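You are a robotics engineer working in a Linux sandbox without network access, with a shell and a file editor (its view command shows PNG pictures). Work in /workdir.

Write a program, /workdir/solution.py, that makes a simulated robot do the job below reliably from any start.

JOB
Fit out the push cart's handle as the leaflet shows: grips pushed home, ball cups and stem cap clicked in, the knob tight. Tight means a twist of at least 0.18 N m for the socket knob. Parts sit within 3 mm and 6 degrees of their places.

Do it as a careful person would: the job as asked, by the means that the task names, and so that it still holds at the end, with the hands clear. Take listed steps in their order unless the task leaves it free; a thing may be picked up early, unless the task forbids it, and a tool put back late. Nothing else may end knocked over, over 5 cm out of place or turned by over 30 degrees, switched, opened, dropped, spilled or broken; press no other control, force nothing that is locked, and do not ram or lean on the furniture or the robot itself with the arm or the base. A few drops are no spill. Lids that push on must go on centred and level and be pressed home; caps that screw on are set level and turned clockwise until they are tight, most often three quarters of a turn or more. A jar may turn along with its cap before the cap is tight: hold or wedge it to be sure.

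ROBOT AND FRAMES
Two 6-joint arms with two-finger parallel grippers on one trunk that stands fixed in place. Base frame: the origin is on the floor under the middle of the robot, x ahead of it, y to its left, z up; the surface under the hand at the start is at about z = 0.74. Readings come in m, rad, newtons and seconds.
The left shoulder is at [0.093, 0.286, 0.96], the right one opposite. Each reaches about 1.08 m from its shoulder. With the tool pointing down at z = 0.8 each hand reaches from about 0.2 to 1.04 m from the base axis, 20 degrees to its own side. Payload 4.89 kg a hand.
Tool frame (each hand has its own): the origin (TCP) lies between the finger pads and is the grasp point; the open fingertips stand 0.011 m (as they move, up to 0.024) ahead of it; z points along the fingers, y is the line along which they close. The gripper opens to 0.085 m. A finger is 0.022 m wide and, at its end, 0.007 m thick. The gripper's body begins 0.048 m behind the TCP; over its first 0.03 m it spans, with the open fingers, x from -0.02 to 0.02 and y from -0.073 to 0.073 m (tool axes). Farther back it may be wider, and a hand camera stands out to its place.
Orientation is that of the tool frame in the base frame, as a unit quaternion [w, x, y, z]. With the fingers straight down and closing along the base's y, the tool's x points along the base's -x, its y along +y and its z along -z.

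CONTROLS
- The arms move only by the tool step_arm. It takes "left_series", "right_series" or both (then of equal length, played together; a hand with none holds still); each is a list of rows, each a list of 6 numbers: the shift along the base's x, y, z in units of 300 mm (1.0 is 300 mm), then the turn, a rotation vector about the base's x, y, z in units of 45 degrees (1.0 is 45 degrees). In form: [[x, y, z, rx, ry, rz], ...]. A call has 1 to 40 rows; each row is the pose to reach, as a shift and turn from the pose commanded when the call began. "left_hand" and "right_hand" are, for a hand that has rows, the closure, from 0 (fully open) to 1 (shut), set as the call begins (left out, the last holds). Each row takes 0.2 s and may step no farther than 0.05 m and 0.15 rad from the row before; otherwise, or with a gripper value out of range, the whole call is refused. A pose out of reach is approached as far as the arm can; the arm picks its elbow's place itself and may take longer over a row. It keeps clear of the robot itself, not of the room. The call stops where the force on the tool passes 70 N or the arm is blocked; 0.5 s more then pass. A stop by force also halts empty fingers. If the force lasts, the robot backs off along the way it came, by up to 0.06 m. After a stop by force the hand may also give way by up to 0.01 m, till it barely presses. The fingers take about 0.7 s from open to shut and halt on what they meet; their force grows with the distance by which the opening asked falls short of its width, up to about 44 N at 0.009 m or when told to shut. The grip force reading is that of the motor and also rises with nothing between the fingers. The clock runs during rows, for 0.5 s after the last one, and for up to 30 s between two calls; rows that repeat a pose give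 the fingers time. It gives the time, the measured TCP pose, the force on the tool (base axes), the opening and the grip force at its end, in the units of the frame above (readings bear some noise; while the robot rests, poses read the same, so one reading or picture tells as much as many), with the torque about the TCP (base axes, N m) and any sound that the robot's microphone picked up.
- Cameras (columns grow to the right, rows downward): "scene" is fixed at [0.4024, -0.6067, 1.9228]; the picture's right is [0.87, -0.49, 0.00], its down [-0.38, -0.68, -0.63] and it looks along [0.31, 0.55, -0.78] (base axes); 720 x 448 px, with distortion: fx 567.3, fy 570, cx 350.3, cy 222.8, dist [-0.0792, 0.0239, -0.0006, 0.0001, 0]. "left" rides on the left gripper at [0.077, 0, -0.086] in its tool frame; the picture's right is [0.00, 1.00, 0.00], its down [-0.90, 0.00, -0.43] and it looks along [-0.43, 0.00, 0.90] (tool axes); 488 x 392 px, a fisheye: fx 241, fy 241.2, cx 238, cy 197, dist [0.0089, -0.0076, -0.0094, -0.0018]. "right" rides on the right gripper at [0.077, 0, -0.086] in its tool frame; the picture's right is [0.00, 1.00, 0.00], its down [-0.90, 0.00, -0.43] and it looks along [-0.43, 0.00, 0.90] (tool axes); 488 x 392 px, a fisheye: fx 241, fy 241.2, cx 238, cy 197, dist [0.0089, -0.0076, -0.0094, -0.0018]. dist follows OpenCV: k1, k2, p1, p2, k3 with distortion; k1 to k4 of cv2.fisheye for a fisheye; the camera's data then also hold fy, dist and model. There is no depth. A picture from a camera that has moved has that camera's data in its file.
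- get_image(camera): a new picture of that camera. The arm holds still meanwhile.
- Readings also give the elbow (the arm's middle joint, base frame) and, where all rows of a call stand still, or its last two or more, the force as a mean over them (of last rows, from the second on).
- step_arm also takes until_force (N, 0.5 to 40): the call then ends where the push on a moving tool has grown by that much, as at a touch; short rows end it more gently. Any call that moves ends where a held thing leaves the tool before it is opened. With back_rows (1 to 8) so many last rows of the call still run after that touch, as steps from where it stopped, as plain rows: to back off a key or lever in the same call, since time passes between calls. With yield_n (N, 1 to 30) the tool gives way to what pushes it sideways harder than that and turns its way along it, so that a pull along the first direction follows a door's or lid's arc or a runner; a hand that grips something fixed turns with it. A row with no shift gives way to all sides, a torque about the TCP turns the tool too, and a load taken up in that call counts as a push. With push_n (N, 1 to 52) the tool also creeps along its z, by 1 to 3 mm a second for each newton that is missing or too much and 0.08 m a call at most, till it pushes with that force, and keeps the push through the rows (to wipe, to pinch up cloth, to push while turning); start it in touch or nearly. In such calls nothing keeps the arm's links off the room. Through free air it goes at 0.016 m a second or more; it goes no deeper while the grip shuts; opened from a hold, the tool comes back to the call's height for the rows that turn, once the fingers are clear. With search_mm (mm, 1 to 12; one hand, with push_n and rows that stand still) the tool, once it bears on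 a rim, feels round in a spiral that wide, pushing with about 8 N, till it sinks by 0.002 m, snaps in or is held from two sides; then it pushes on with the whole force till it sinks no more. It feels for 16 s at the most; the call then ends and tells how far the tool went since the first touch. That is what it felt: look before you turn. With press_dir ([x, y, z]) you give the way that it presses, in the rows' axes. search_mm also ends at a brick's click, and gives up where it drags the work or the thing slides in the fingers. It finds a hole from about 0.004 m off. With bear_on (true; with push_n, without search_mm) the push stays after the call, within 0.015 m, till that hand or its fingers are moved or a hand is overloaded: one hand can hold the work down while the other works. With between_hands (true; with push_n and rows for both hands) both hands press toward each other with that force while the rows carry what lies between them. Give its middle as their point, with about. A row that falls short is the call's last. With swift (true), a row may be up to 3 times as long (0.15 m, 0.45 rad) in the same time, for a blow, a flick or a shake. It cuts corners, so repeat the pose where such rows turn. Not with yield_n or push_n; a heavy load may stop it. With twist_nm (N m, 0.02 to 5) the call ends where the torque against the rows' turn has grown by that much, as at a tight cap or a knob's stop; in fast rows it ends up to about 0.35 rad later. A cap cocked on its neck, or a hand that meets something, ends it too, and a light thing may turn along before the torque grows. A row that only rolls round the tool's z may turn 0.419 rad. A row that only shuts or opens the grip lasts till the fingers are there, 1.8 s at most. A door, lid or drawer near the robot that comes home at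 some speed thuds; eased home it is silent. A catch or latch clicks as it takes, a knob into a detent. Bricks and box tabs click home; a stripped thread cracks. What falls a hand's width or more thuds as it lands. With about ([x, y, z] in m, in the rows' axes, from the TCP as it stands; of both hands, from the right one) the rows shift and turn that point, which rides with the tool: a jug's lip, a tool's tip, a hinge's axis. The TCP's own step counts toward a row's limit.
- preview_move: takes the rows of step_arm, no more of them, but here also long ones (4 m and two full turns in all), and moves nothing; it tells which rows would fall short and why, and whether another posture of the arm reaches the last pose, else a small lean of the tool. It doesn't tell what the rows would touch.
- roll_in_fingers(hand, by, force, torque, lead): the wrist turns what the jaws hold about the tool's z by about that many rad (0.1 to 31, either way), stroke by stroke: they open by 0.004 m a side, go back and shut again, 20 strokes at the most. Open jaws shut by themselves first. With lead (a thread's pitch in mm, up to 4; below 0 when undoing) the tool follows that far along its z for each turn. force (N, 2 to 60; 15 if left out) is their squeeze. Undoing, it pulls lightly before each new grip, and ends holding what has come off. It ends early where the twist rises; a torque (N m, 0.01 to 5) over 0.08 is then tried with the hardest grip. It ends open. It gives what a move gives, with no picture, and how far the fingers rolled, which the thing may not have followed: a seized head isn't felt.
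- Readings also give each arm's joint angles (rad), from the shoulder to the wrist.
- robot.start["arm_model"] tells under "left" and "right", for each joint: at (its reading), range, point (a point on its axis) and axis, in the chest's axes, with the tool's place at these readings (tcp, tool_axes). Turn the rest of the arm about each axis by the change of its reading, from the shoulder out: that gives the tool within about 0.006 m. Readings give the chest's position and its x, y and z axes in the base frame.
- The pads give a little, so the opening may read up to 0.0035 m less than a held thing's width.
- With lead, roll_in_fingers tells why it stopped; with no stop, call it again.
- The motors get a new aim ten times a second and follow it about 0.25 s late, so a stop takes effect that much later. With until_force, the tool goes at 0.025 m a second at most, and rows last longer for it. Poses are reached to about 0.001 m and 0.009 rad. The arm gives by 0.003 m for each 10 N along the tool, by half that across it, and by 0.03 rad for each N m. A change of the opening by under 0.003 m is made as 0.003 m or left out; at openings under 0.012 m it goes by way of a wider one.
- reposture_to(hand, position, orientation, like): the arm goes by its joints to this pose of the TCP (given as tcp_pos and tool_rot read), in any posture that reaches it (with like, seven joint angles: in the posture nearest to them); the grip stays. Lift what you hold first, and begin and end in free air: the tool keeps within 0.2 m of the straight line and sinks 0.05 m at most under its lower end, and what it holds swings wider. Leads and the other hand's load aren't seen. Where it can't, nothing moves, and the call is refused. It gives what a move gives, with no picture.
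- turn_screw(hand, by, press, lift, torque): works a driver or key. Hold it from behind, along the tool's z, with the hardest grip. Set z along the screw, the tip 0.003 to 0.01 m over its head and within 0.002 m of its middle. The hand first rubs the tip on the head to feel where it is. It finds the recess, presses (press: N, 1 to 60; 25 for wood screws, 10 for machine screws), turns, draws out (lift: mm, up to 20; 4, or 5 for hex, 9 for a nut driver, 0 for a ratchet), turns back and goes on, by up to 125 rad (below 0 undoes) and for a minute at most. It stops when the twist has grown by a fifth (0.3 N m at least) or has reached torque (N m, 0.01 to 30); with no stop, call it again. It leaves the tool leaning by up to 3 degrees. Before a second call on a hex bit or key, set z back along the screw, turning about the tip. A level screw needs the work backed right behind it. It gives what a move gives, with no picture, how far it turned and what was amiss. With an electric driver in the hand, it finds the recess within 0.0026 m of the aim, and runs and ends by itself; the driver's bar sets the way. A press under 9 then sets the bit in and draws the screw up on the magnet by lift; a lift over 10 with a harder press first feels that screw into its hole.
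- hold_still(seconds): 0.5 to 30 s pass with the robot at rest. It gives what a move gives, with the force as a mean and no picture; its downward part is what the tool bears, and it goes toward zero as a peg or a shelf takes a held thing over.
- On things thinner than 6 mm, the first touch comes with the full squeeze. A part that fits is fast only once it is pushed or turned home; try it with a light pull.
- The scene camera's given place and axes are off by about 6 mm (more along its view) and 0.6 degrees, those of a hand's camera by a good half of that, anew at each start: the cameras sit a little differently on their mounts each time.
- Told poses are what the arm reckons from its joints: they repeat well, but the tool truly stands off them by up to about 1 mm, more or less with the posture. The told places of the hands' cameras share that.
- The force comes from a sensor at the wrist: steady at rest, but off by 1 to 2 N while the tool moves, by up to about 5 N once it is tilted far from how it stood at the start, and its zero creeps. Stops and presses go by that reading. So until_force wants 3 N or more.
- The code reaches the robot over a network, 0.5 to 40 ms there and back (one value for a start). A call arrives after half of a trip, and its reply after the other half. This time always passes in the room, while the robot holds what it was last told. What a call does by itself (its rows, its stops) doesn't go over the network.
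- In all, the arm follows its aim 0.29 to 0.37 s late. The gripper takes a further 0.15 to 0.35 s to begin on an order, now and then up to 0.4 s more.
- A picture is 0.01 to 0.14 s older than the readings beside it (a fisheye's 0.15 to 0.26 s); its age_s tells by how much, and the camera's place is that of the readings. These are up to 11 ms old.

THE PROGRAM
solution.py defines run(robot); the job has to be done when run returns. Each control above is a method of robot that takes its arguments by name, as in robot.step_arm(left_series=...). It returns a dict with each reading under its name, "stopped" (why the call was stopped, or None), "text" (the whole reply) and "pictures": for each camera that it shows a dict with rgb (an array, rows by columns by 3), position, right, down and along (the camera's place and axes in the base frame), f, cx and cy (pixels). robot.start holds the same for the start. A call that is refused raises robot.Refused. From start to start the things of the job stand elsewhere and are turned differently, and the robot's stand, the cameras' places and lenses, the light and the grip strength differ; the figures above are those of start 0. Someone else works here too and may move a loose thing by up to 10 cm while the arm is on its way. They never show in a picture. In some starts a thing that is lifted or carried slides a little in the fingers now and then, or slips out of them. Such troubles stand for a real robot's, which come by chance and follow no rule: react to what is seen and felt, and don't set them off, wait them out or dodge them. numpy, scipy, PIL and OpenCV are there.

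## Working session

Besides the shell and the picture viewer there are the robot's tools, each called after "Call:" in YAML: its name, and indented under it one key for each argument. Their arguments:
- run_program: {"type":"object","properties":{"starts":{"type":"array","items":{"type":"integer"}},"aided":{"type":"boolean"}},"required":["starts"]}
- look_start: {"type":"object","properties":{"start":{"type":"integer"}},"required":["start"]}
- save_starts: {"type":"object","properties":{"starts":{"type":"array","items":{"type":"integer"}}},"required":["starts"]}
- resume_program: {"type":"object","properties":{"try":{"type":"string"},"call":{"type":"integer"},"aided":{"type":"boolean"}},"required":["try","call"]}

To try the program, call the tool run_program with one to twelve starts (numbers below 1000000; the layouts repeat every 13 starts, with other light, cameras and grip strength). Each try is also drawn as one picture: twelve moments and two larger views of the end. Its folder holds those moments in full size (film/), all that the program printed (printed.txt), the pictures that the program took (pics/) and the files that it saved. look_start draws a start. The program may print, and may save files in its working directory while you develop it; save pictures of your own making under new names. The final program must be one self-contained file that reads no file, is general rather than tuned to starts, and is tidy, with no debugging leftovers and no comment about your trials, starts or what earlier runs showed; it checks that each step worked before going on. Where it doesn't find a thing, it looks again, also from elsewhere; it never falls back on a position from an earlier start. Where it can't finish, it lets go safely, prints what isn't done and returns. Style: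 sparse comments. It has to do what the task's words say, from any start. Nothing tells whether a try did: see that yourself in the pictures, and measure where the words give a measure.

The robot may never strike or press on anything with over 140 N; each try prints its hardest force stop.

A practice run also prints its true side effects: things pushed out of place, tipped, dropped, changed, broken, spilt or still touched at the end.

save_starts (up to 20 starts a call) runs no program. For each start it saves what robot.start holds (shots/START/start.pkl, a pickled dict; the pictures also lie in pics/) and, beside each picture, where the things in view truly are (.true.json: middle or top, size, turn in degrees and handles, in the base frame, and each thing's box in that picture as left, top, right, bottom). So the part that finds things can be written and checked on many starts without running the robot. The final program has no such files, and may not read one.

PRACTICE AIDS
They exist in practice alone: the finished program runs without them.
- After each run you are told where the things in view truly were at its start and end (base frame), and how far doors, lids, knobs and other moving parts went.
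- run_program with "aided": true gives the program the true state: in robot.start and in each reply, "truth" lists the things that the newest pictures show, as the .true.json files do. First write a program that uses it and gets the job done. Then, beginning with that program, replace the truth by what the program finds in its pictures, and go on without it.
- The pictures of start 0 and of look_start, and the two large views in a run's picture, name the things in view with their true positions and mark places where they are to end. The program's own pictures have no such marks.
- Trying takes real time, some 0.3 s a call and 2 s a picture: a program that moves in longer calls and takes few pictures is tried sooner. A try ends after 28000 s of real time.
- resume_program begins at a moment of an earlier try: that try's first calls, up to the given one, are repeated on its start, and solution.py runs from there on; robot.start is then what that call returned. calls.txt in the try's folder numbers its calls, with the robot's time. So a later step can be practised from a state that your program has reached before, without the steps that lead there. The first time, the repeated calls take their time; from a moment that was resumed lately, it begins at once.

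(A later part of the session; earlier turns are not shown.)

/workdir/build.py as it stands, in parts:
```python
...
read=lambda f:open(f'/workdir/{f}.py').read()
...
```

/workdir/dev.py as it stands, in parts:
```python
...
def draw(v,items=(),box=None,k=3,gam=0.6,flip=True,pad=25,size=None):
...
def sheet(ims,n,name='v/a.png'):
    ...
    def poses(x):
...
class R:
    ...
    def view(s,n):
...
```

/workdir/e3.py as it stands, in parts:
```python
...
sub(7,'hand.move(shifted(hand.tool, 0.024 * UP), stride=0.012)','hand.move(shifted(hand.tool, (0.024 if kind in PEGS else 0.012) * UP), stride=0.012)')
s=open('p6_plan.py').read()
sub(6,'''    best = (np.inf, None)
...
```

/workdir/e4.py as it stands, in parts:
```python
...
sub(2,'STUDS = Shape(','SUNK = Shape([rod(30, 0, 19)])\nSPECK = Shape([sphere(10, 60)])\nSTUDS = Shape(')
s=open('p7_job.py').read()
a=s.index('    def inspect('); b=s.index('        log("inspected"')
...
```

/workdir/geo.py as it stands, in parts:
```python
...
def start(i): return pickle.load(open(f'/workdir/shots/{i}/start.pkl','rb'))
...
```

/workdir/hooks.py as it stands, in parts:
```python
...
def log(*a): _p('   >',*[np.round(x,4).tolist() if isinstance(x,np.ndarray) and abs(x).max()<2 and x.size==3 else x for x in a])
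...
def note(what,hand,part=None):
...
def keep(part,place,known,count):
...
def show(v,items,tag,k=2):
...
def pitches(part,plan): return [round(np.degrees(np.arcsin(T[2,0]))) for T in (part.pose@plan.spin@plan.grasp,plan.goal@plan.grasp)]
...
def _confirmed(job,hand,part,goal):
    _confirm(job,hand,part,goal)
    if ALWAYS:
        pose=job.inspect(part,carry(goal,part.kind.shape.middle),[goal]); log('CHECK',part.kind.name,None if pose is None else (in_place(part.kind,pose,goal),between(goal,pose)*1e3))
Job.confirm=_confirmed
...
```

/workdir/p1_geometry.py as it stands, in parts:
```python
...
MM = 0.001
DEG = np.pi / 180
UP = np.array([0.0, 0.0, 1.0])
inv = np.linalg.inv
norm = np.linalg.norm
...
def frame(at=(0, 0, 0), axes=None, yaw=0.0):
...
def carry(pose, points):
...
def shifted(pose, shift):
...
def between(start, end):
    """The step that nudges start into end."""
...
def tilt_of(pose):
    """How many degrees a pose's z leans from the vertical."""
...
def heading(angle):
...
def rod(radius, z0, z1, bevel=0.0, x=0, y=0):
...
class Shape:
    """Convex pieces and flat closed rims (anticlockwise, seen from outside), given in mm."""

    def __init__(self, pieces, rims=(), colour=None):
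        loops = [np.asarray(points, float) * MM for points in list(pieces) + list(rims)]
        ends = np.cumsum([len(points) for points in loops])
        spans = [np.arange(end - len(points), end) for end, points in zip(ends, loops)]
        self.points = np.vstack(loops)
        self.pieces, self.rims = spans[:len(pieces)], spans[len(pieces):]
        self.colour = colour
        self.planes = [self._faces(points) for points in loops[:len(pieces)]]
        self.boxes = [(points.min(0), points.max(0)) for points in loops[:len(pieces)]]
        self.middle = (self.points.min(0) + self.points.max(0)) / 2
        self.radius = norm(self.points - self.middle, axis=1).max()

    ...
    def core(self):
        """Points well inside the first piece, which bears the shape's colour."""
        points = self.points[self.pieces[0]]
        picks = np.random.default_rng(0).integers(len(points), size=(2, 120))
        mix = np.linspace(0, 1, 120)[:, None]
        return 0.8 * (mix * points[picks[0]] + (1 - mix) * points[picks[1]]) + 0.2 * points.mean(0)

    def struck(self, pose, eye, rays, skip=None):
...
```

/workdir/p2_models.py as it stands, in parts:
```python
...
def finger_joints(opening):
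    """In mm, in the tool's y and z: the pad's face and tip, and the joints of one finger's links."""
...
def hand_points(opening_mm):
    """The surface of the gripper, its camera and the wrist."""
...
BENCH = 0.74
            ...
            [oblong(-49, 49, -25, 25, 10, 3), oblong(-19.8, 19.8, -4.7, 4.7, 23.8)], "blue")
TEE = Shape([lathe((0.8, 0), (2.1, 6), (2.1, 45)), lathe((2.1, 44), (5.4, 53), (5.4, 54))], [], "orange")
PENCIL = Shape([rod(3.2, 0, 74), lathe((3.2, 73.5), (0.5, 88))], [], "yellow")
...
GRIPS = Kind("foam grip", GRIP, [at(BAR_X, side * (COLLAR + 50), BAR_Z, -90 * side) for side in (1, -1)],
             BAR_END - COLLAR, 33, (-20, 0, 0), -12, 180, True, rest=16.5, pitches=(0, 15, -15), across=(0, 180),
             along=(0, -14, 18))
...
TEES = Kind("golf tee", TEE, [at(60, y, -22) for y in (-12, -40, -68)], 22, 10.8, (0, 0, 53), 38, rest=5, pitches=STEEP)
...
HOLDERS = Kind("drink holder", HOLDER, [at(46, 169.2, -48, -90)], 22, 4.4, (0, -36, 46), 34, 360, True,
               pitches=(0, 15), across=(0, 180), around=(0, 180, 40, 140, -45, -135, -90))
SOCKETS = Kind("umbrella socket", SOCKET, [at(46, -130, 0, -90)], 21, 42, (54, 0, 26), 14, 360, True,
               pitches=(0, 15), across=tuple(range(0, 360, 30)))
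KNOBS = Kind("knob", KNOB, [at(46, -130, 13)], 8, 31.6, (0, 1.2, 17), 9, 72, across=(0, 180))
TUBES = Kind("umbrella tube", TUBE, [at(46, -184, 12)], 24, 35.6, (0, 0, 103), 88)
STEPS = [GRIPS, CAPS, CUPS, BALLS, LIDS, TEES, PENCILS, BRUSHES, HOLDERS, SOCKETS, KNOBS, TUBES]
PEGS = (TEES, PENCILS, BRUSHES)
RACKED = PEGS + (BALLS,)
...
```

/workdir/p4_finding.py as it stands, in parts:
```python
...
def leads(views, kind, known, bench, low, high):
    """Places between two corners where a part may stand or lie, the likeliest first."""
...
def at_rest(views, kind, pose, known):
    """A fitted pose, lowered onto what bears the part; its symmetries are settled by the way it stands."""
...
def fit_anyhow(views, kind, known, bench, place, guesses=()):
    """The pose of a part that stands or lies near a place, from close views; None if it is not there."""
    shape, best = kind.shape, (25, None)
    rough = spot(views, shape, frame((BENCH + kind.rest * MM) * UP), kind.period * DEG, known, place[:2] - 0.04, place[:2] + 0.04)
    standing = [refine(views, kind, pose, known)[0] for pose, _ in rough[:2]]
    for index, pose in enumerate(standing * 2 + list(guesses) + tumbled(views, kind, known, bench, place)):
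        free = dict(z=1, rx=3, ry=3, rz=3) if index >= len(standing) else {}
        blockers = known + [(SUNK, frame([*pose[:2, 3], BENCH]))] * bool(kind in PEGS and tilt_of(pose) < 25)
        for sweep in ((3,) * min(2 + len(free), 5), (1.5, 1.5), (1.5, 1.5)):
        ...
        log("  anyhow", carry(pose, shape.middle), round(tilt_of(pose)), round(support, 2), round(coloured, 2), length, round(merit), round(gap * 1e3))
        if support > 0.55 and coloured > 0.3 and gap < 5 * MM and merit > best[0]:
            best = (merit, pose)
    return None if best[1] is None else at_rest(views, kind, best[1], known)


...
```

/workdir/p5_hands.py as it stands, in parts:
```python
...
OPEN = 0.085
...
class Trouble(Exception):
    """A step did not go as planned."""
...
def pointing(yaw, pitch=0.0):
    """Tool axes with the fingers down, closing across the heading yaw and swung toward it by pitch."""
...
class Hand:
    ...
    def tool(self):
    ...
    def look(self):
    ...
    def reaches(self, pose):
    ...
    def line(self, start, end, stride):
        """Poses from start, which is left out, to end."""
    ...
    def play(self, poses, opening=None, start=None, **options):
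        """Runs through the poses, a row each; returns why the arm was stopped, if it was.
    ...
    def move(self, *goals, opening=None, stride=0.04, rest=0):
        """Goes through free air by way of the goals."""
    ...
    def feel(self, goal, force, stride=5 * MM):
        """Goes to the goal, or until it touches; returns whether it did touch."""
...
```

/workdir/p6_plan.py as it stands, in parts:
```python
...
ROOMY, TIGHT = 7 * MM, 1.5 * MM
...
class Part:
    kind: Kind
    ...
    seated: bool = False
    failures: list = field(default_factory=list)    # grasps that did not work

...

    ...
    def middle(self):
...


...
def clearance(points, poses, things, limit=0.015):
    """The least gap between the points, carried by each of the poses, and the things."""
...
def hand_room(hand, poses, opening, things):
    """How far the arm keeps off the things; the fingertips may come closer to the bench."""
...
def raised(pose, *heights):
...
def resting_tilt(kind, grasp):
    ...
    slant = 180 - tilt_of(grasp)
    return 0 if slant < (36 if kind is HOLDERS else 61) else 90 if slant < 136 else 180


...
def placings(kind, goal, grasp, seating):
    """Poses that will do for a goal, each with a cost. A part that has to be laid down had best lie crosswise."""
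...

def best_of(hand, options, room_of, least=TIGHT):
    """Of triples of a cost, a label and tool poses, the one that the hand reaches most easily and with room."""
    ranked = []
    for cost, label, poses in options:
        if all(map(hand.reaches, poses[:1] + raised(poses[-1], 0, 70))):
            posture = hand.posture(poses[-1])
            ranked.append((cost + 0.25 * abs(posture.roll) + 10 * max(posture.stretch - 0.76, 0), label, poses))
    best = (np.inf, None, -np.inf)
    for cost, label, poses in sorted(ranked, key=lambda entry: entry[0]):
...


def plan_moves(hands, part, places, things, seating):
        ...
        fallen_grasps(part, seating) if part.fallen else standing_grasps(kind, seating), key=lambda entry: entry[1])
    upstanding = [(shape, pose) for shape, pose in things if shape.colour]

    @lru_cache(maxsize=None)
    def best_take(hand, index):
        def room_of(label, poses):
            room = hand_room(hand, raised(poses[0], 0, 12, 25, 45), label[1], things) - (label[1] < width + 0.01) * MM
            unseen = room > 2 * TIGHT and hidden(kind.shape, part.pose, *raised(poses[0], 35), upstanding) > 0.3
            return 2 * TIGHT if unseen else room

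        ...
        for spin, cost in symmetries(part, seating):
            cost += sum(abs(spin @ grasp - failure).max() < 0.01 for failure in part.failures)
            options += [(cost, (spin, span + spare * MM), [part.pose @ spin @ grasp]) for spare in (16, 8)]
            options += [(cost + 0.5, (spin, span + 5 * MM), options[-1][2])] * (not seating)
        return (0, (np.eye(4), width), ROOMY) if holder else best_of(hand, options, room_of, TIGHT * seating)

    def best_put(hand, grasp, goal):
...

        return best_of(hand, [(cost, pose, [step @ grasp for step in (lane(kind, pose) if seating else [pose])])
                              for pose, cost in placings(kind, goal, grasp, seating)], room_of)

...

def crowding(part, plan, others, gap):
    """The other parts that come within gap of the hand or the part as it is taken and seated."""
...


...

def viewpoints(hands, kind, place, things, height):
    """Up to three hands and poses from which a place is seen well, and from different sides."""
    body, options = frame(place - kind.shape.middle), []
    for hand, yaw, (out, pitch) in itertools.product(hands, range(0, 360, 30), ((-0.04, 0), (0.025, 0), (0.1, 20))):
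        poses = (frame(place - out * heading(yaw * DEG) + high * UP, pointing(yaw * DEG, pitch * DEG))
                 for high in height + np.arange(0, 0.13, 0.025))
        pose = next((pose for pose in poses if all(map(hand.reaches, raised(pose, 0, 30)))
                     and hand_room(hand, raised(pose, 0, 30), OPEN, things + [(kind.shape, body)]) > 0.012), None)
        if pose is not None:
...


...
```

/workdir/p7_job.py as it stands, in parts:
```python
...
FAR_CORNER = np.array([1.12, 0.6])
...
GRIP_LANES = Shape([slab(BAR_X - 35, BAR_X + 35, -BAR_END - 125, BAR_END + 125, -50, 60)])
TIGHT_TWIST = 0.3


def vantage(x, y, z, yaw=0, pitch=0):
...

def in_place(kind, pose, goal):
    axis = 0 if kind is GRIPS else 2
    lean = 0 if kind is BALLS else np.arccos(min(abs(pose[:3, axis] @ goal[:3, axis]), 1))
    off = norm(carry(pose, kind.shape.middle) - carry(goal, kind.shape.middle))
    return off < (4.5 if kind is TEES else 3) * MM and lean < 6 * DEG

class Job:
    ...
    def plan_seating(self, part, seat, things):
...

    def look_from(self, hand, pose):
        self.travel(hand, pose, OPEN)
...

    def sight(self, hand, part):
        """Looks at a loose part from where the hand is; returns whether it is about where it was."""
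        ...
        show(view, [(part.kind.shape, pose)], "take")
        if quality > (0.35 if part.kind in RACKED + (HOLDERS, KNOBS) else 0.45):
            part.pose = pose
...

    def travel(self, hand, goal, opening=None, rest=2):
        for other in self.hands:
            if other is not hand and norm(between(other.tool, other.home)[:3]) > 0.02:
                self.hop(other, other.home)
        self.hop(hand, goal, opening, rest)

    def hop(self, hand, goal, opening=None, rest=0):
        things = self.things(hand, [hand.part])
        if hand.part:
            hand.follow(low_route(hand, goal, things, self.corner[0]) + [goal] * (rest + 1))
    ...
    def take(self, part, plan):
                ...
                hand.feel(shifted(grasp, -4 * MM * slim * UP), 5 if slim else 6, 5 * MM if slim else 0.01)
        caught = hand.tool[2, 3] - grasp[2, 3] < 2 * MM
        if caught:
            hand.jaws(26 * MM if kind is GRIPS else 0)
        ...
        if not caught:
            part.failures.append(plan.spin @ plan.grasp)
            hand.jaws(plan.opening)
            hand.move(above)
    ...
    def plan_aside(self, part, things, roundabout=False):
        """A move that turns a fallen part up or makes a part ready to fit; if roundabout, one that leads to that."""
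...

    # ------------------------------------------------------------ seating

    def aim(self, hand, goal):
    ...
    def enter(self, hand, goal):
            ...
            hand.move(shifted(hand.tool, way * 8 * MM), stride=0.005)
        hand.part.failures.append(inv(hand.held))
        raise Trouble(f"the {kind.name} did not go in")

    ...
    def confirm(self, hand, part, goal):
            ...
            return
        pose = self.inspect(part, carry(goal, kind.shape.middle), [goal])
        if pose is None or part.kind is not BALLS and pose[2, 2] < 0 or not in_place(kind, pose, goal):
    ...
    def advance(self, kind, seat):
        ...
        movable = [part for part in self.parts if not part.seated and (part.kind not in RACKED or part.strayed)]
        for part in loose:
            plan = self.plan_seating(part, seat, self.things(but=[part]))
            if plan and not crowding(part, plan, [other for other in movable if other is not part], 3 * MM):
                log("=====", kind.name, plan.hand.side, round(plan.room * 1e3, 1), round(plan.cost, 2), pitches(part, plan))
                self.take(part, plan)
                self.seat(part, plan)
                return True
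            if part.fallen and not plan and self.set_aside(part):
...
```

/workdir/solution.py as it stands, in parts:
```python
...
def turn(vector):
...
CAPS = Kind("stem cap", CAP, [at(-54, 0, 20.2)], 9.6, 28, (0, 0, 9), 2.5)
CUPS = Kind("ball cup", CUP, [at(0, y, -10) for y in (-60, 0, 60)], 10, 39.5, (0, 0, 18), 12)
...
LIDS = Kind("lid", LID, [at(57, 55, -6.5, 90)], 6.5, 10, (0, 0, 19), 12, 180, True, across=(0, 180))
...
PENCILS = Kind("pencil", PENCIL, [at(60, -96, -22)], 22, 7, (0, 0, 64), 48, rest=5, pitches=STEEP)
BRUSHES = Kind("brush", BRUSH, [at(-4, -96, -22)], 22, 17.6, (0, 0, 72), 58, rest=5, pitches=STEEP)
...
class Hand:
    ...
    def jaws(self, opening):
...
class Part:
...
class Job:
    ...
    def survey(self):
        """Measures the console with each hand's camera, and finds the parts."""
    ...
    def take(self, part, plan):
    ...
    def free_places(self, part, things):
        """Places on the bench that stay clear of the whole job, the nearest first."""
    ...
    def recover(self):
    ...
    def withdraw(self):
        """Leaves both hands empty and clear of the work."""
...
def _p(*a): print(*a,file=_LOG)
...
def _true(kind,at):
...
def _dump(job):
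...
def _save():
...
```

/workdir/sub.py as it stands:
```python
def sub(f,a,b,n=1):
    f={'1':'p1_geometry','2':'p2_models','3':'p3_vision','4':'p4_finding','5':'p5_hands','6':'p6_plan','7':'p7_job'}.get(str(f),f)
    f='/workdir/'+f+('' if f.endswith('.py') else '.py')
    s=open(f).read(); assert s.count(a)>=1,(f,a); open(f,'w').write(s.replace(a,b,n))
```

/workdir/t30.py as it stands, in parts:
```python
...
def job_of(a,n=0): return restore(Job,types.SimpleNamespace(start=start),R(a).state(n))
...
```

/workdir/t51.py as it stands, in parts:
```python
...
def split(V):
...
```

View /workdir/v/a.png

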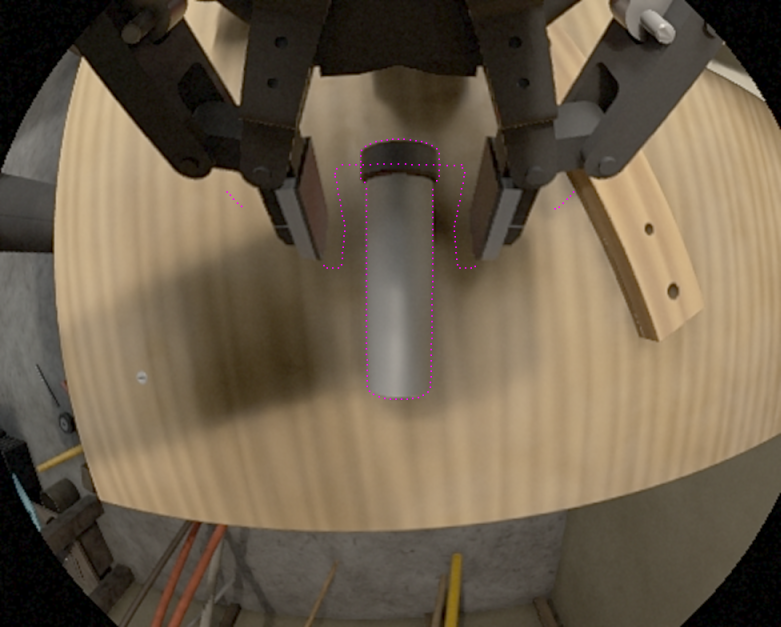

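```bash
cd /workdir && mkdir -p old/v018 && cp p?_*.py hooks.py old/v018/ && python3 - <<'E'
from sub import sub
# colour of a tee: shaft and head
sub(1,'''    """Convex pieces and flat closed rims (anticlockwise, seen from outside), given in mm."""

    def __init__(self, pieces, rims=(), colour=None):''','''    """Convex pieces and flat closed rims (anticlockwise, seen from outside), given in mm.
    So many of the pieces as are tinted, counted from the first, bear the colour."""

    def __init__(self, pieces, rims=(), colour=None, tinted=1):''')
sub(1,"        self.colour = colour\n","        self.colour, self.tinted = colour, tinted\n")
sub(1,'''        """Points well inside the first piece, which bears the shape's colour."""
        points = self.points[self.pieces[0]]
        picks = np.random.default_rng(0).integers(len(points), size=(2, 120))
        mix = np.linspace(0, 1, 120)[:, None]
        return 0.8 * (mix * points[picks[0]] + (1 - mix) * points[picks[1]]) + 0.2 * points.mean(0)
''','''        """Points well inside the tinted pieces."""
        mix, found = np.linspace(0, 1, 120)[:, None], []
        for piece in self.pieces[:self.tinted]:
            first, second = self.points[np.random.default_rng(0).choice(piece, size=(2, 120))]
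            found.append(0.8 * (mix * first + (1 - mix) * second) + 0.2 * self.points[piece].mean(0))
        return np.vstack(found)
''')
sub(2,'(5.4, 54))], [], "orange")','(5.4, 54))], [], "orange", 2)')
sub(7,'''    return off < (4.5 if kind is TEES else 3) * MM and lean < 6 * DEG''','''    play = 1.6 if kind is TEES else 1
    return off < 3.3 * play * MM and lean < 5.5 * play * DEG''')
sub(7,'''def in_place(kind, pose, goal):
''','''def in_place(kind, pose, goal):
    """Whether a part is seen in its seat; a tee has play in its hole."""
''')
sub(7,"        if quality > (0.35 if part.kind in RACKED + (HOLDERS, KNOBS) else 0.45):","        if quality > 0.35:")
# inspection: sureness, shadows, keeping clear
sub(4,'''    """The pose of a part that stands or lies near a place, from close views; None if it is not there."""
    shape, best = kind.shape, (25, None)''','''    """The pose of a part that stands or lies near a place, or None; and the share of its outline that was found."""
    shape, best = kind.shape, (25, None, 0)''')
sub(4,'''        if support > 0.55 and coloured > 0.3 and gap < 5 * MM and merit > best[0]:
            best = (merit, pose)
    return None if best[1] is None else at_rest(views, kind, best[1], known)''','''        shadow = shape.colour == "dark" and gap < -5 * MM and tilt_of(pose) > 30 and kind is not GRIPS
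        if support > 0.55 and coloured > 0.3 and gap < 5 * MM and not shadow and merit > best[0]:
            best = (merit, pose, support)
    return None if best[1] is None else at_rest(views, kind, best[1], known), best[2]''')
s=open('p7_job.py').read()
a=s.index('    def look_from(self'); b=s.index('    def sight(self')
s=s[:a]+'''    def look_from(self, hand, pose, avoid=()):
        self.travel(hand, pose, OPEN, avoid=avoid)
        return hand.look()

    def look_around(self, part, place, height):
        """Looks at a place from three sides, and keeps clear of the part whichever way up it may be there."""
        hands = sorted(self.hands, key=lambda hand: abs(hand.base[1] - place[1]))
        tall = np.ptp(part.kind.shape.points[:, 2])
        space = Shape([rod(45, 0, max(place[2] - BENCH + tall / 2, tall) / MM)]), frame([*place[:2], BENCH])
        return [self.look_from(hand, pose, [space])
                for hand, pose in viewpoints(hands, place, self.things(but=[part]), space, height)]

    def inspect(self, part, place, guesses=()):
        """Looks closely at a place; returns the part's pose if it is there, and how sure that is."""
        known, views = self.things(but=[part]), self.look_around(part, place, 0.065)
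        pose, support = fit_anyhow(views, part.kind, known, self.bench, place, guesses) if len(views) > 1 else (None, 0)
        log("inspected", part.kind.name, place, len(views), None if pose is None else (carry(pose, part.kind.shape.middle).round(4).tolist(), round(tilt_of(pose))), keep(part, place, known, len(views)))
        [show(view, [] if pose is None else [(part.kind.shape, pose)], f"inspect{k}") for k, view in enumerate(views)]
        return pose, support

    def search(self, part, views=()):
        """Finds a part again, near where it was or else anywhere on the bench; returns whether it did."""
        kind, near, views, tried, best = part.kind, part.middle[:2], list(views), [], 0
        part.lost = part.strayed = True
        for reach in (0.18, 1.0):
            if reach < 1:
                views += self.look_around(part, np.r_[np.clip(near, self.corner, [0.92, 0.56]), BENCH + 0.02], 0.16)
            else:
                views += [self.look_from(self.hands[y < 0.09], vantage(x, y, 0.96, 0, pitch))
                          for y in (0.45, 0.22, -0.02, -0.26) for x, pitch in ((0.7, 0), (0.9, 20))]
            low, high = np.maximum(near - reach, self.corner), np.minimum(near + reach, FAR_CORNER)
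            for lead in leads(views, kind, self.things(), self.bench, low, high):
                if best < SURE and all(norm(lead - other) > 0.025 for other in tried):
                    tried.append(lead)
                    pose, support = self.inspect(part, lead)
                    if support > best:
                        part.pose, best = pose, support
            if best > (SURE if kind.shape.colour == "dark" and part.fallen else 0):
                break
        part.lost = not best
        note("refound", self.hands[0], part) if best else 0
        return not part.lost

'''+s[b:]
open('p7_job.py','w').write(s)
sub(7,"TIGHT_TWIST = 0.3\n","TIGHT_TWIST = 0.3\nSURE = 0.66\n")
sub(7,'''    def travel(self, hand, goal, opening=None, rest=2):
        for other in self.hands:
            if other is not hand and norm(between(other.tool, other.home)[:3]) > 0.02:
                self.hop(other, other.home)
        self.hop(hand, goal, opening, rest)

    def hop(self, hand, goal, opening=None, rest=0):
        things = self.things(hand, [hand.part])
''','''    def travel(self, hand, goal, opening=None, avoid=()):
        for other in self.hands:
            if other is not hand and norm(between(other.tool, other.home)[:3]) > 0.02:
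                self.hop(other, other.home, avoid=avoid)
        self.hop(hand, goal, opening, 2, avoid)

    def hop(self, hand, goal, opening=None, rest=0, avoid=()):
        things = [*self.things(hand, [hand.part]), *avoid]
''')
sub(7,"        pose = self.inspect(part, carry(goal, kind.shape.middle), [goal])","        pose, _ = self.inspect(part, carry(goal, kind.shape.middle), [goal])")
sub(6,'''def viewpoints(hands, kind, place, things, height):
    """Up to three hands and poses from which a place is seen well, and from different sides."""
    body, options = frame(place - kind.shape.middle), []''','''def viewpoints(hands, place, things, space, height):
    """Up to three hands and poses, outside a space, from which a place is seen well and from different sides."""
    options = []''')
sub(6,"things + [(kind.shape, body)]) > 0.012)","things + [space]) > 0.01)")
sub(6,"for high in height + np.arange(0, 0.13, 0.025))","for high in height + np.arange(0, 0.13, 0.018))")
sub('hooks',"pose=job.inspect(part,carry(goal,part.kind.shape.middle),[goal]);","pose=job.inspect(part,carry(goal,part.kind.shape.middle),[goal])[0];")
# failures, the part itself in the way
sub(6,'''            room = hand_room(hand, raised(poses[0], 0, 12, 25, 45), label[1], things) - (label[1] < width + 0.01) * MM
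''','''            opening, path = label[1], raised(poses[0], 0, 12, 25, 45)
            if part.fallen and kind is not HOLDERS and clearance(hand_points(round(opening / MM)), path, itself) < 0:
                return -1
            room = hand_room(hand, path, opening, things) - (opening < width + 0.01) * MM
''')
sub(6,'''    upstanding = [(shape, pose) for shape, pose in things if shape.colour]
''','''    upstanding, itself = [(shape, pose) for shape, pose in things if shape.colour], [(kind.shape, part.pose)]
''')
sub(6,'''            cost += sum(abs(spin @ grasp - failure).max() < 0.01 for failure in part.failures)
''','''            failed = sum(kinship(part.pose @ spin @ grasp, failure) for failure in part.failures)
            if failed > 1.7:
                continue
            cost += 3 * failed
''')
sub(6,'''def best_of(hand''','''def kinship(tool, other):
    """1 where two poses of a hand bring the fingers to the same places, falling toward 0 as they differ."""
    across, along = np.clip((tool[:3, 1:3] * other[:3, 1:3]).sum(0), -1, 1)
    angle = np.arccos(abs(across)) + np.arccos(along)
    return np.exp(-(norm(tool[:3, 3] - other[:3, 3]) / 0.015) ** 2 - (angle / 0.6) ** 2)


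def best_of(hand''')
sub(6,"# grasps that did not work","# tool poses in which it could not be taken")
sub(7,"            part.failures.append(plan.spin @ plan.grasp)\n","            part.failures.append(grasp)\n")
sub(7,"        hand.part.failures.append(inv(hand.held))\n","")
sub(7,"        caught = hand.tool[2, 3] - grasp[2, 3] < 2 * MM\n","        caught = hand.tool[2, 3] - grasp[2, 3] < (8 if part.fallen and kind in (TUBES, SOCKETS) else 3) * MM\n")
E
grep -n "travel(" p7_job.py; cat build.py
```

```text
105:        self.travel(hand, pose, OPEN, avoid=avoid)
160:        self.travel(hand, hover, opening)
165:    def travel(self, hand, goal, opening=None, avoid=()):
183:        self.travel(hand, shifted(grasp, max(top + 0.036 - grasp[2, 3], 0.03) * UP), plan.opening)
234:        self.travel(hand, shifted(goal, 0.035 * UP) @ inv(hand.held))
308:            hand.move(start, stride=0.01, rest=2) if attempt else self.travel(hand, start)
import sys,re
# usage: build.py final | build.py [only=a,b] [state=path] [drops=0.5] [tilt=15] [seed=0]
read=lambda f:open(f'/workdir/{f}.py').read()
src=''.join(map(read,('p1_geometry','p2_models','p3_vision','p4_finding','p5_hands','p6_plan','p7_job')))
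o=dict(a.split('=') for a in sys.argv[1:] if '=' in a)
if 'final' in sys.argv: src=re.sub(r'(?m)^ *\[?(log|show|note)\(.*\n','',src)
else:
    src+=read('hooks')+f"ONLY={o['only'].split(',') if 'only' in o else []!r}\nRESUME={open(o['state'],'rb').read() if 'state' in o else None!r}\n"
    src+=f"DROPS={o.get('drops',0)}\nALWAYS={o.get('always',0)}\nSEED={o.get('seed',0)}\n"
compile(src,'solution.py','exec')
open('/workdir/solution.py','w').write(src)
```

```bash
cd /workdir && python3 - <<'E'
from sub import sub
sub(6,'''            failed = sum(kinship(part.pose @ spin @ grasp, failure) for failure in part.failures)
            if failed > 1.7:
                continue
            cost += 3 * failed
''','')
sub(6,'''def best_of(hand, options, room_of, least=TIGHT):
    """Of triples of a cost, a label and tool poses, the one that the hand reaches most easily and with room."""
    ranked = []
    for cost, label, poses in options:
        if all(map(hand.reaches, poses[:1] + raised(poses[-1], 0, 70))):
            posture = hand.posture(poses[-1])
            ranked.append((cost + 0.25 * abs(posture.roll) + 10 * max(posture.stretch - 0.76, 0), label, poses))
''','''def best_of(hand, options, room_of, failures, least=TIGHT):
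    """Of triples of a cost, a label and tool poses, the one that the hand reaches most easily and with room."""
    ranked = []
    for cost, label, poses in options:
        failed = sum(kinship(poses[0], failure) for failure in failures)
        if failed < 1.7 and all(map(hand.reaches, poses[:1] + raised(poses[-1], 0, 70))):
            posture = hand.posture(poses[-1])
            cost += 3 * failed + 0.25 * abs(posture.roll) + 10 * max(posture.stretch - 0.76, 0)
            ranked.append((cost, label, poses))
''')
sub(6,"best_of(hand, options, room_of, TIGHT * seating)","best_of(hand, options, room_of, part.failures, TIGHT * seating)")
sub(6,"for pose, cost in placings(kind, goal, grasp, seating)], room_of)","for pose, cost in placings(kind, goal, grasp, seating)], room_of, part.failures)")
sub(6,"# tool poses in which it could not be taken","# tool poses in which it could not be taken or seated")
sub(7,'''        raise Trouble(f"the {kind.name} did not go in")''','''        hand.part.failures.append(goal @ inv(hand.held))
        raise Trouble(f"the {kind.name} did not go in")''')
sub(6,'''def crowding(part''','''def touches(part):
    """Poses in which the shut fingertips bear on a part from above, each with a cost."""
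    shape, ahead = part.kind.shape, finger_joints(0)[1]
    skin = carry(part.pose, shape.skin(1.5 * MM))
    centre = skin.mean(0)
    spots = carry(part.pose, shape.skin(6 * MM))
    spots = [centre, *spots[np.unique(np.round(spots[:, :2] / (6 * MM)), axis=0, return_index=True)[1]]]
    for yaw, pitch in itertools.product(range(0, 360, 30), (0, 20, 40)):
        axes, fall = pointing(yaw * DEG, pitch * DEG), np.tan(pitch * DEG)
        lowest = axes @ [-11 * bool(pitch), 0, ahead] * MM
        for point in spots:
            along, across = ((skin - point) @ np.c_[heading(yaw * DEG), heading((yaw + 90) * DEG)]).T
            under = (abs(across) < 7 * MM) & (abs(along - 8 * MM * bool(pitch)) < 10 * MM)
            if under.any():
                heights = skin[under, 2] - np.maximum(along[under], 0) * fall
                contact = skin[under][heights > heights.max() - 0.3 * MM].mean(0)
                if abs(contact - point) @ abs(heading((yaw + 90) * DEG)) < 6 * MM and contact[2] > centre[2]:
                    yield frame([*point[:2], heights.max()] - lowest, axes), pitch / 40 + norm(contact[:2] - centre[:2]) / shape.radius


def plan_drag(hands, part, things, edge):
    """A hand, its pose and a level shift by which it draws a part that can't be taken into the open; or None."""
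    skin, shifts = part.kind.shape.skin(4 * MM), []
    needed = min(clearance(skin, [part.pose], things) - 1.5 * MM, MM)

    def hemmed(shift):
        place = part.middle + shift
        reach = min(norm((place - hand.base)[:2]) for hand in hands)
        room = clearance(skin, raised(shifted(part.pose, shift), 0, 25, 50), things, 0.05)
        return 1 - room / 0.05 + 8 * max(reach - 0.86, 0) + 20 * max(edge + 0.1 - place[0], 0)

    for way in map(heading, np.arange(0, 360, 15) * DEG):
        for far in np.arange(0.005, 0.081, 0.005):
            if clearance(skin, [shifted(part.pose, way * far + 0.5 * MM * UP)], things) < needed:
                break
            rolls = part.fallen and part.kind is not SOCKETS and norm(np.cross(way, part.pose[:3, 2]))
            shifts += [(3 * hemmed(way * far) + 3 * far + 0.6 * rolls, way * far)] * (round(far / MM) % 20 == 0)

    def room_of(hand, shift, tool):
        track = [shifted(tool, share * shift) for share in np.linspace(0, 1, 9)]
        return hand_room(hand, raised(tool, 0, 15, 35) + track + raised(track[-1], 20, 40), 0, things)

    for cost, shift in sorted(shifts, key=lambda entry: entry[0])[:16]:
        ...


def crowding(part''')
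E
```

```text
(no output)
```

```bash
cd /workdir && python3 - <<'E'
from sub import sub
s=open('p6_plan.py').read()
a=s.index('def touches(part):'); b=s.index('def crowding(part')
s=s[:a]+'''def touches(part):
    """Poses in which the shut fingertips bear on a ridge of a part, each with a cost."""
    shape, ahead = part.kind.shape, finger_joints(0)[1]
    skin, spots = (carry(part.pose, shape.skin(spacing * MM)) for spacing in (1.5, 4))
    ridge = [spot for spot in spots if skin[norm((skin - spot)[:, :2], axis=1) < 5 * MM, 2].max() < spot[2] + 1.6 * MM]
    stances = ((0, 0), (0, 8), (0, -8), (15, -11), (30, -11), (45, -11))
    for spot, yaw, (pitch, edge) in itertools.product(ridge[::len(ridge) // 40 + 1], range(0, 360, 30), stances):
        axes = pointing(yaw * DEG, pitch * DEG)
        cost = pitch / 45 + 0.2 * bool(edge) + norm((spot - skin.mean(0))[:2]) / shape.radius
        yield frame(spot - axes @ [edge, 0, ahead] * MM, axes), cost


def plan_drag(hands, part, things, edge):
    """A hand, its pose and a level shift with which it draws a part out into the open; or None."""
    skin, options = part.kind.shape.skin(4 * MM), []
    needed = min(clearance(skin, [part.pose], things) - 1.5 * MM, MM)

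    def hemmed(shift):
        place = part.middle + shift
        reach = min(norm((place - hand.base)[:2]) for hand in hands)
        room = clearance(skin, raised(shifted(part.pose, shift), 0, 25, 50), things, 0.06)
        return -60 * room + 25 * max(reach - 0.86, 0) + 60 * max(edge + 0.1 - place[0], 0) + 3 * norm(shift)

    for way in map(heading, np.arange(0, 360, 15) * DEG):
        rolls = part.fallen * (part.kind is not SOCKETS) * norm(np.cross(way, part.pose[:3, 2]))
        for far in range(5, 81, 5):
            if clearance(skin, [shifted(part.pose, way * far * MM)], things) < needed:
                break
            options += [(hemmed(way * far * MM) + 0.5 * rolls, way * far * MM)] * (far % 20 == 0)
    free = ((hand, tool) for tool, _ in sorted(touches(part), key=lambda entry: entry[1]) for hand in hands
            if all(map(hand.reaches, raised(tool, 0, 60))) and hand_room(hand, raised(tool, 0, 12, 25, 40), 0, things) > TIGHT
            and sum(kinship(tool, failure) for failure in part.failures) < 0.7)
    stances = list(itertools.islice(free, 24))
    for (_, shift), (hand, tool) in itertools.product(sorted(options, key=lambda entry: entry[0])[:20], stances):
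        track = [shifted(tool, share * shift) for share in np.linspace(0.1, 1, 10)] + raised(shifted(tool, shift), 20, 40)
        if all(map(hand.reaches, track)) and hand_room(hand, track, 0, things) > TIGHT:
            return hand, tool, shift
    return None


'''+s[b:]
open('p6_plan.py','w').write(s)
sub(6,"90 if slant < 136 else 180","90 if slant < (150 if kind in PEGS else 136) else 180")
sub(6,"    return 0 if slant < (36 if kind is HOLDERS else 61) else 90 if slant < (150 if kind in PEGS else 136) else 180",
"    low, high = 36 if kind is HOLDERS else 61, 150 if kind in PEGS else 136\n    return 0 if slant < low else 90 if slant < high else 180")
sub(7,'''    # ------------------------------------------------------------ seating
''','''    def drag(self, part):
        """Draws a part that the fingers can't get round into the open, under their tips; returns whether there was a way."""
        plan = plan_drag(self.hands, part, self.things(but=[part]), self.corner[0])
        if plan:
            hand, tool, shift = plan
            log("===== drag", part.kind.name, hand.side, tool[:3, 3], round(180 - tilt_of(tool)), shift * 1e3)
            part.failures.append(tool)
            self.travel(hand, *raised(tool, 30), 0)
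            hand.feel(*raised(tool, -10), 4)
            hand.play(hand.line(hand.tool, shifted(hand.tool, shift), 4 * MM), push_n=5, press_dir=[0, 0, -1])
            hand.move(*raised(hand.tool, 5, 45), stride=0.01)
            part.pose, part.lost = shifted(part.pose, shift), True
        return bool(plan)

    # ------------------------------------------------------------ seating
''')
sub(7,'''        for part in loose:
            others = [other for other in movable if other is not part]
            plan = self.plan_seating(part, seat, self.things(but=movable + [part]))
            crowd = crowding(part, plan, others, ROOMY) if plan else []
            if any(map(self.set_aside, crowd + [part] * (part in movable))):
                return False
''','''        for move, part in itertools.product((self.set_aside, self.drag), loose):
            others = [other for other in movable if other is not part]
            plan = self.plan_seating(part, seat, self.things(but=movable + [part]))
            crowd = crowding(part, plan, others, ROOMY) if plan else []
            if any(map(move, crowd + [part] * (part in movable))):
                return False
''')
E
cat > t56.py <<'E'
# planning for the last refound pose of a kind in a run
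__name__='x'
exec(open('t30.py').read())
ims=[]
for a in sys.argv[1:]:
    run,kind,*k=a.split(':'); r=R(run)
    n=[t for t in r.notes if t['what']=='refound' and kind in t['kind']][int(k[0]) if k else -1]
    job=job_of(run,n['n']); K={k.name:k for k in STEPS}[n['kind']]
    part=[p for p in job.parts if p.kind is K and not p.seated][0]; part.pose=n['pose']; part.strayed=True
    th=job.things(but=[part]); t=time.time()
    seat=job.plan_seating(part,K.seats[0],th); aside=job.plan_aside(part,th) or part.fallen and job.plan_aside(part,th,True); t1=time.time()
    plan=plan_drag(job.hands,part,th,job.corner[0])
    print(a,part.middle,round(tilt_of(part.pose)),'seat',bool(seat),'aside',aside and (pitches(part,aside),round(tilt_of(aside.goal)),round(aside.room*1e3,1)),'drag',plan and (plan[0].side,plan[1][:3,3],round(180-tilt_of(plan[1])),(plan[2]*1e3).round()),round(t1-t),round(time.time()-t1),flush=True)
    if plan:
        part.pose=shifted(part.pose,plan[2]); print('    then',bool(job.plan_seating(part,K.seats[0],th) or job.plan_aside(part,th) or part.fallen and job.plan_aside(part,th,True)))
E
python3 t56.py 018_23:tee 018_28:tee 018_34:tee 018_31:cap 018_30:cup 018_30:cup:1 018_31:socket 018_25:pencil 018_26:tube
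```

```text
018_23:tee [ 0.9754 -0.2383  0.7444] 86 seat False aside None drag None 5 1
018_28:tee [ 0.8727 -0.1358  0.7436] 86 seat False aside None drag ('right', array([ 0.8668, -0.1414,  0.7699]), 0, array([-20., -35.,   0.])) 11 4
    then True
018_34:tee [ 0.9041 -0.0632  0.767 ] 180 seat False aside None drag ('right', array([ 0.9045, -0.0807,  0.8146]), 15, array([ 5., 19.,  0.])) 6 1
    then False
018_31:cap [0.8038 0.2102 0.7477] 2 seat False aside False drag ('left', array([0.8104, 0.2179, 0.7788]), 0, array([ 0., 80.,  0.])) 7 1
    then True
018_30:cup [0.7828 0.2159 0.7512] 0 seat False aside False drag ('left', array([0.7926, 0.214 , 0.7866]), 0, array([40., 69.,  0.])) 6 2
    then True
018_30:cup:1 [0.8033 0.2302 0.7512] 0 seat False aside ([-30, -30], 0, np.float64(0.5)) drag ('left', array([0.7973, 0.2264, 0.7866]), 0, array([40., 69.,  0.])) 7 1
    then True
018_31:socket [ 0.8493 -0.1341  0.7581] 91 seat False aside None drag ('right', array([ 0.8466, -0.1472,  0.803 ]), 0, array([-10., -39.,   0.])) 4 2
    then True
018_25:pencil [ 0.887  -0.0675  0.786 ] 126 seat False aside None drag ('right', array([ 0.8837, -0.1009,  0.8388]), 0, array([ -0., -80.,   0.])) 10 1
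    then False
018_26:tube [ 0.8378 -0.2208  0.757 ] 88 seat False aside ([30, -58], 0, np.float64(11.0)) drag ('right', array([ 0.8386, -0.2122,  0.7964]), 0, array([ -0., -20.,   0.])) 1 2
    then True
```

```bash
cd /workdir && cat > t57.py <<'E'
__name__='x'
exec(open('t30.py').read())
ims=[]
for a in sys.argv[1:]:
    run,kind,*k=a.split(':'); r=R(run)
    n=[t for t in r.notes if t['what']=='refound' and kind in t['kind']][int(k[0]) if k else -1]
    job=job_of(run,n['n']); K={k.name:k for k in STEPS}[n['kind']]
    part=[p for p in job.parts if p.kind is K and not p.seated][0]; part.pose=n['pose']
    th=job.things(but=[part])
    print(a,[(i,round(clearance(K.shape.skin(.002),[part.pose],[t],.05)*1e3)) for i,t in enumerate(th) if clearance(K.shape.skin(.002),[part.pose],[t],.05)<.05])
    T=list(touches(part)); print(len(T),[sum(h.reaches(t) for t,_ in T) for h in job.hands],max(hand_room(h,raised(t,0,12,25,40),0,th) for t,_ in T[::7] for h in job.hands if h.reaches(t)))
    for m in sorted(r.raw):
        if n['n']-7<m<=n['n']: ims.append(cv2.resize(draw(r.view(m),[(K.shape,part.pose)]+[t for t in job.fixtures],k=2,size=(240,200)),None,fx=.9,fy=.9,interpolation=cv2.INTER_AREA))
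sheet(ims,3)
E
python3 t57.py 018_23:tee 018_34:tee
```

```text
018_23:tee [(5, 40), (7, 2), (18, 21), (19, 21), (20, 39)]
1440 [np.int64(0), np.int64(295)] -0.0007711993957927295
018_34:tee [(0, 19), (2, 43), (7, 32), (17, 47)]
72 [np.int64(12), np.int64(16)] 0.005778461673283561
```

View /workdir/v/a.png

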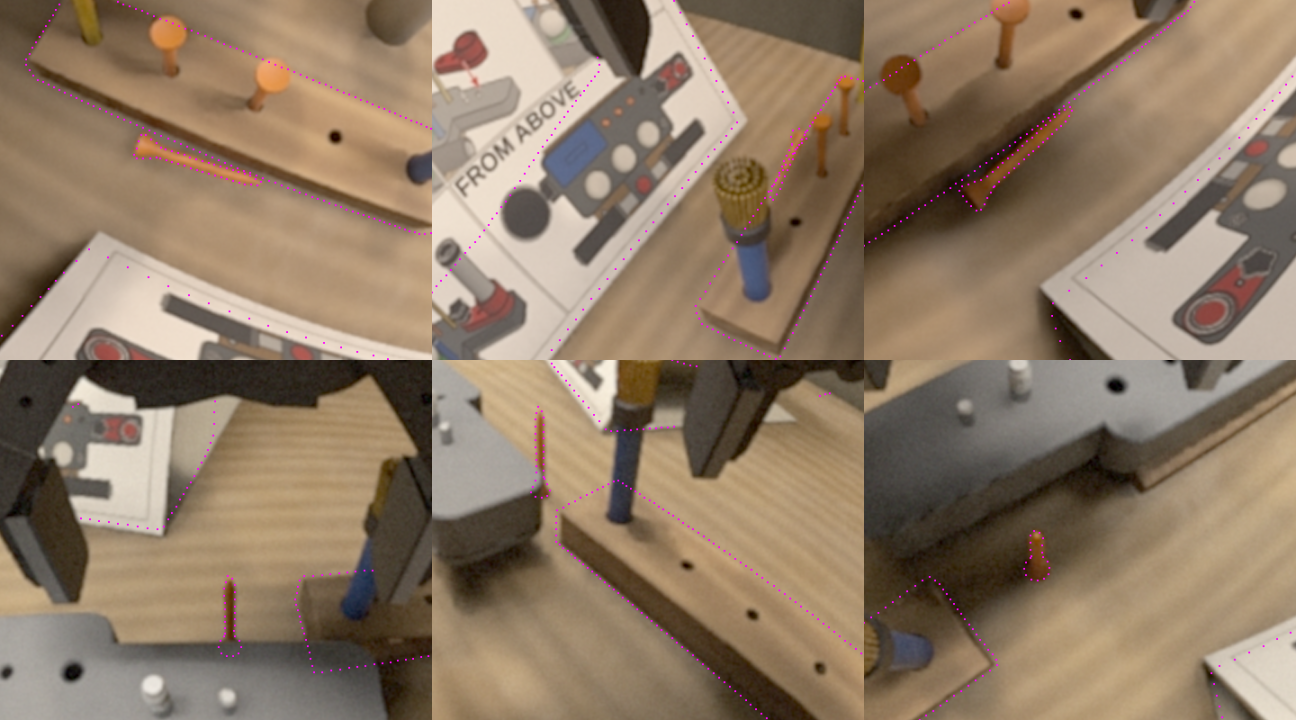

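```bash
cd /workdir && python3 - <<'E'
from sub import sub
sub(6,"    if kind in PEGS and not seating:\n","    if kind in PEGS and not seating and tilt_of(pose) < 150:\n")
sub(6,"        if kind is not LIDS and (kind not in PEGS or rest == 0):","        if kind is not LIDS and (rest == 0 or not seating):")
sub(7,"        slim = part.fallen and kind in (TEES, PENCILS)\n","        slim = kind in (TEES, PENCILS) and 60 < tilt_of(part.pose) < 120\n")
E
cat > x1.py <<'E'
# experiment: drags and the body's outline
def run(robot):
    g=np.random.default_rng(int(abs(robot.start['left_tcp_pos'][0]*1e4+robot.start['right_tcp_pos'][1]*1e4)))
    job=Job(robot)
    try:
        job.survey(); _dump(job)
        left,right=job.hands
        def true(part):
            t=_true(part.kind,part.middle); return t and (t['centre'],t['tilt'])
        if g.random()<.5:
            hand=right; c=job.console[hand]; edge=carry(c,np.array([46,-206.2,0])*MM)
            for L in (60,72,84,96,108):
                axes=pointing(-90*DEG,55*DEG); tool=frame(edge-axes@[-.037,0,-L*MM],axes)
                th=job.things()[3:]
                if not hand.reaches(tool) or hand_room(hand,raised(tool,-4,30),0,th)<.003: log('probe skipped',L); continue
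                job.travel(hand,*raised(tool,40),0); t=hand.feel(*raised(tool,-8),5)
                log('PROBE',L,t,carry(inv(hand.tool),edge)*1e3); hand.move(*raised(tool,40))
        kinds=[CAPS,CUPS,KNOBS,SOCKETS,TEES,PENCILS,BRUSHES,TUBES,TEES]
        for k in g.permutation(len(kinds))[:4]:
            kind=kinds[k]; part=[p for p in job.parts if p.kind is kind and not p.strayed][0]
            try:
                if kind in PEGS or kind is TUBES:
                    plan=job.plan_seating(part,kind.seats[0],job.things(but=[part])); job.take(part,plan); hand=plan.hand
                    part.pose=frame([.76,-.17,BENCH]); goal=job.free_places(Part(kind,frame([.76,-.17,BENCH],turn([1.5,0,0]))),job.things(but=[part]))[0][hand]
                    tool=shifted(frame(goal[:3,3],(hand.tool@hand.held)[:3,:3]),.004*UP)
                    if kind is TUBES: tool=frame(tool[:3,3]+.012*UP,turn([.45,0,0])@tool[:3,:3])
                    job.travel(hand,tool@inv(hand.held)); hand.jaws(.06); part.pose,part.lost,hand.part=tool,True,None; hand.move(*raised(hand.tool,60)); job.recover()
                before=part.middle; t0=true(part)
                job.drag(part); want=part.middle-before; job.recover()
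                log('RESULT',kind.name,'wanted',(want*1e3).round(),'got',((part.middle-before)*1e3).round(),round(tilt_of(part.pose)),t0,true(part))
            except Trouble as e: log('TROUBLE',e); job.recover()
        job.withdraw()
    except Exception:
        _p(traceback.format_exc()); _save()
E
python3 t56.py 018_34:tee; python3 build.py && cat x1.py >> solution.py
```

```text
Still running in the background as job /tmp/bash_jobs.1000/7764245cf3d4 (pid 8744).
```

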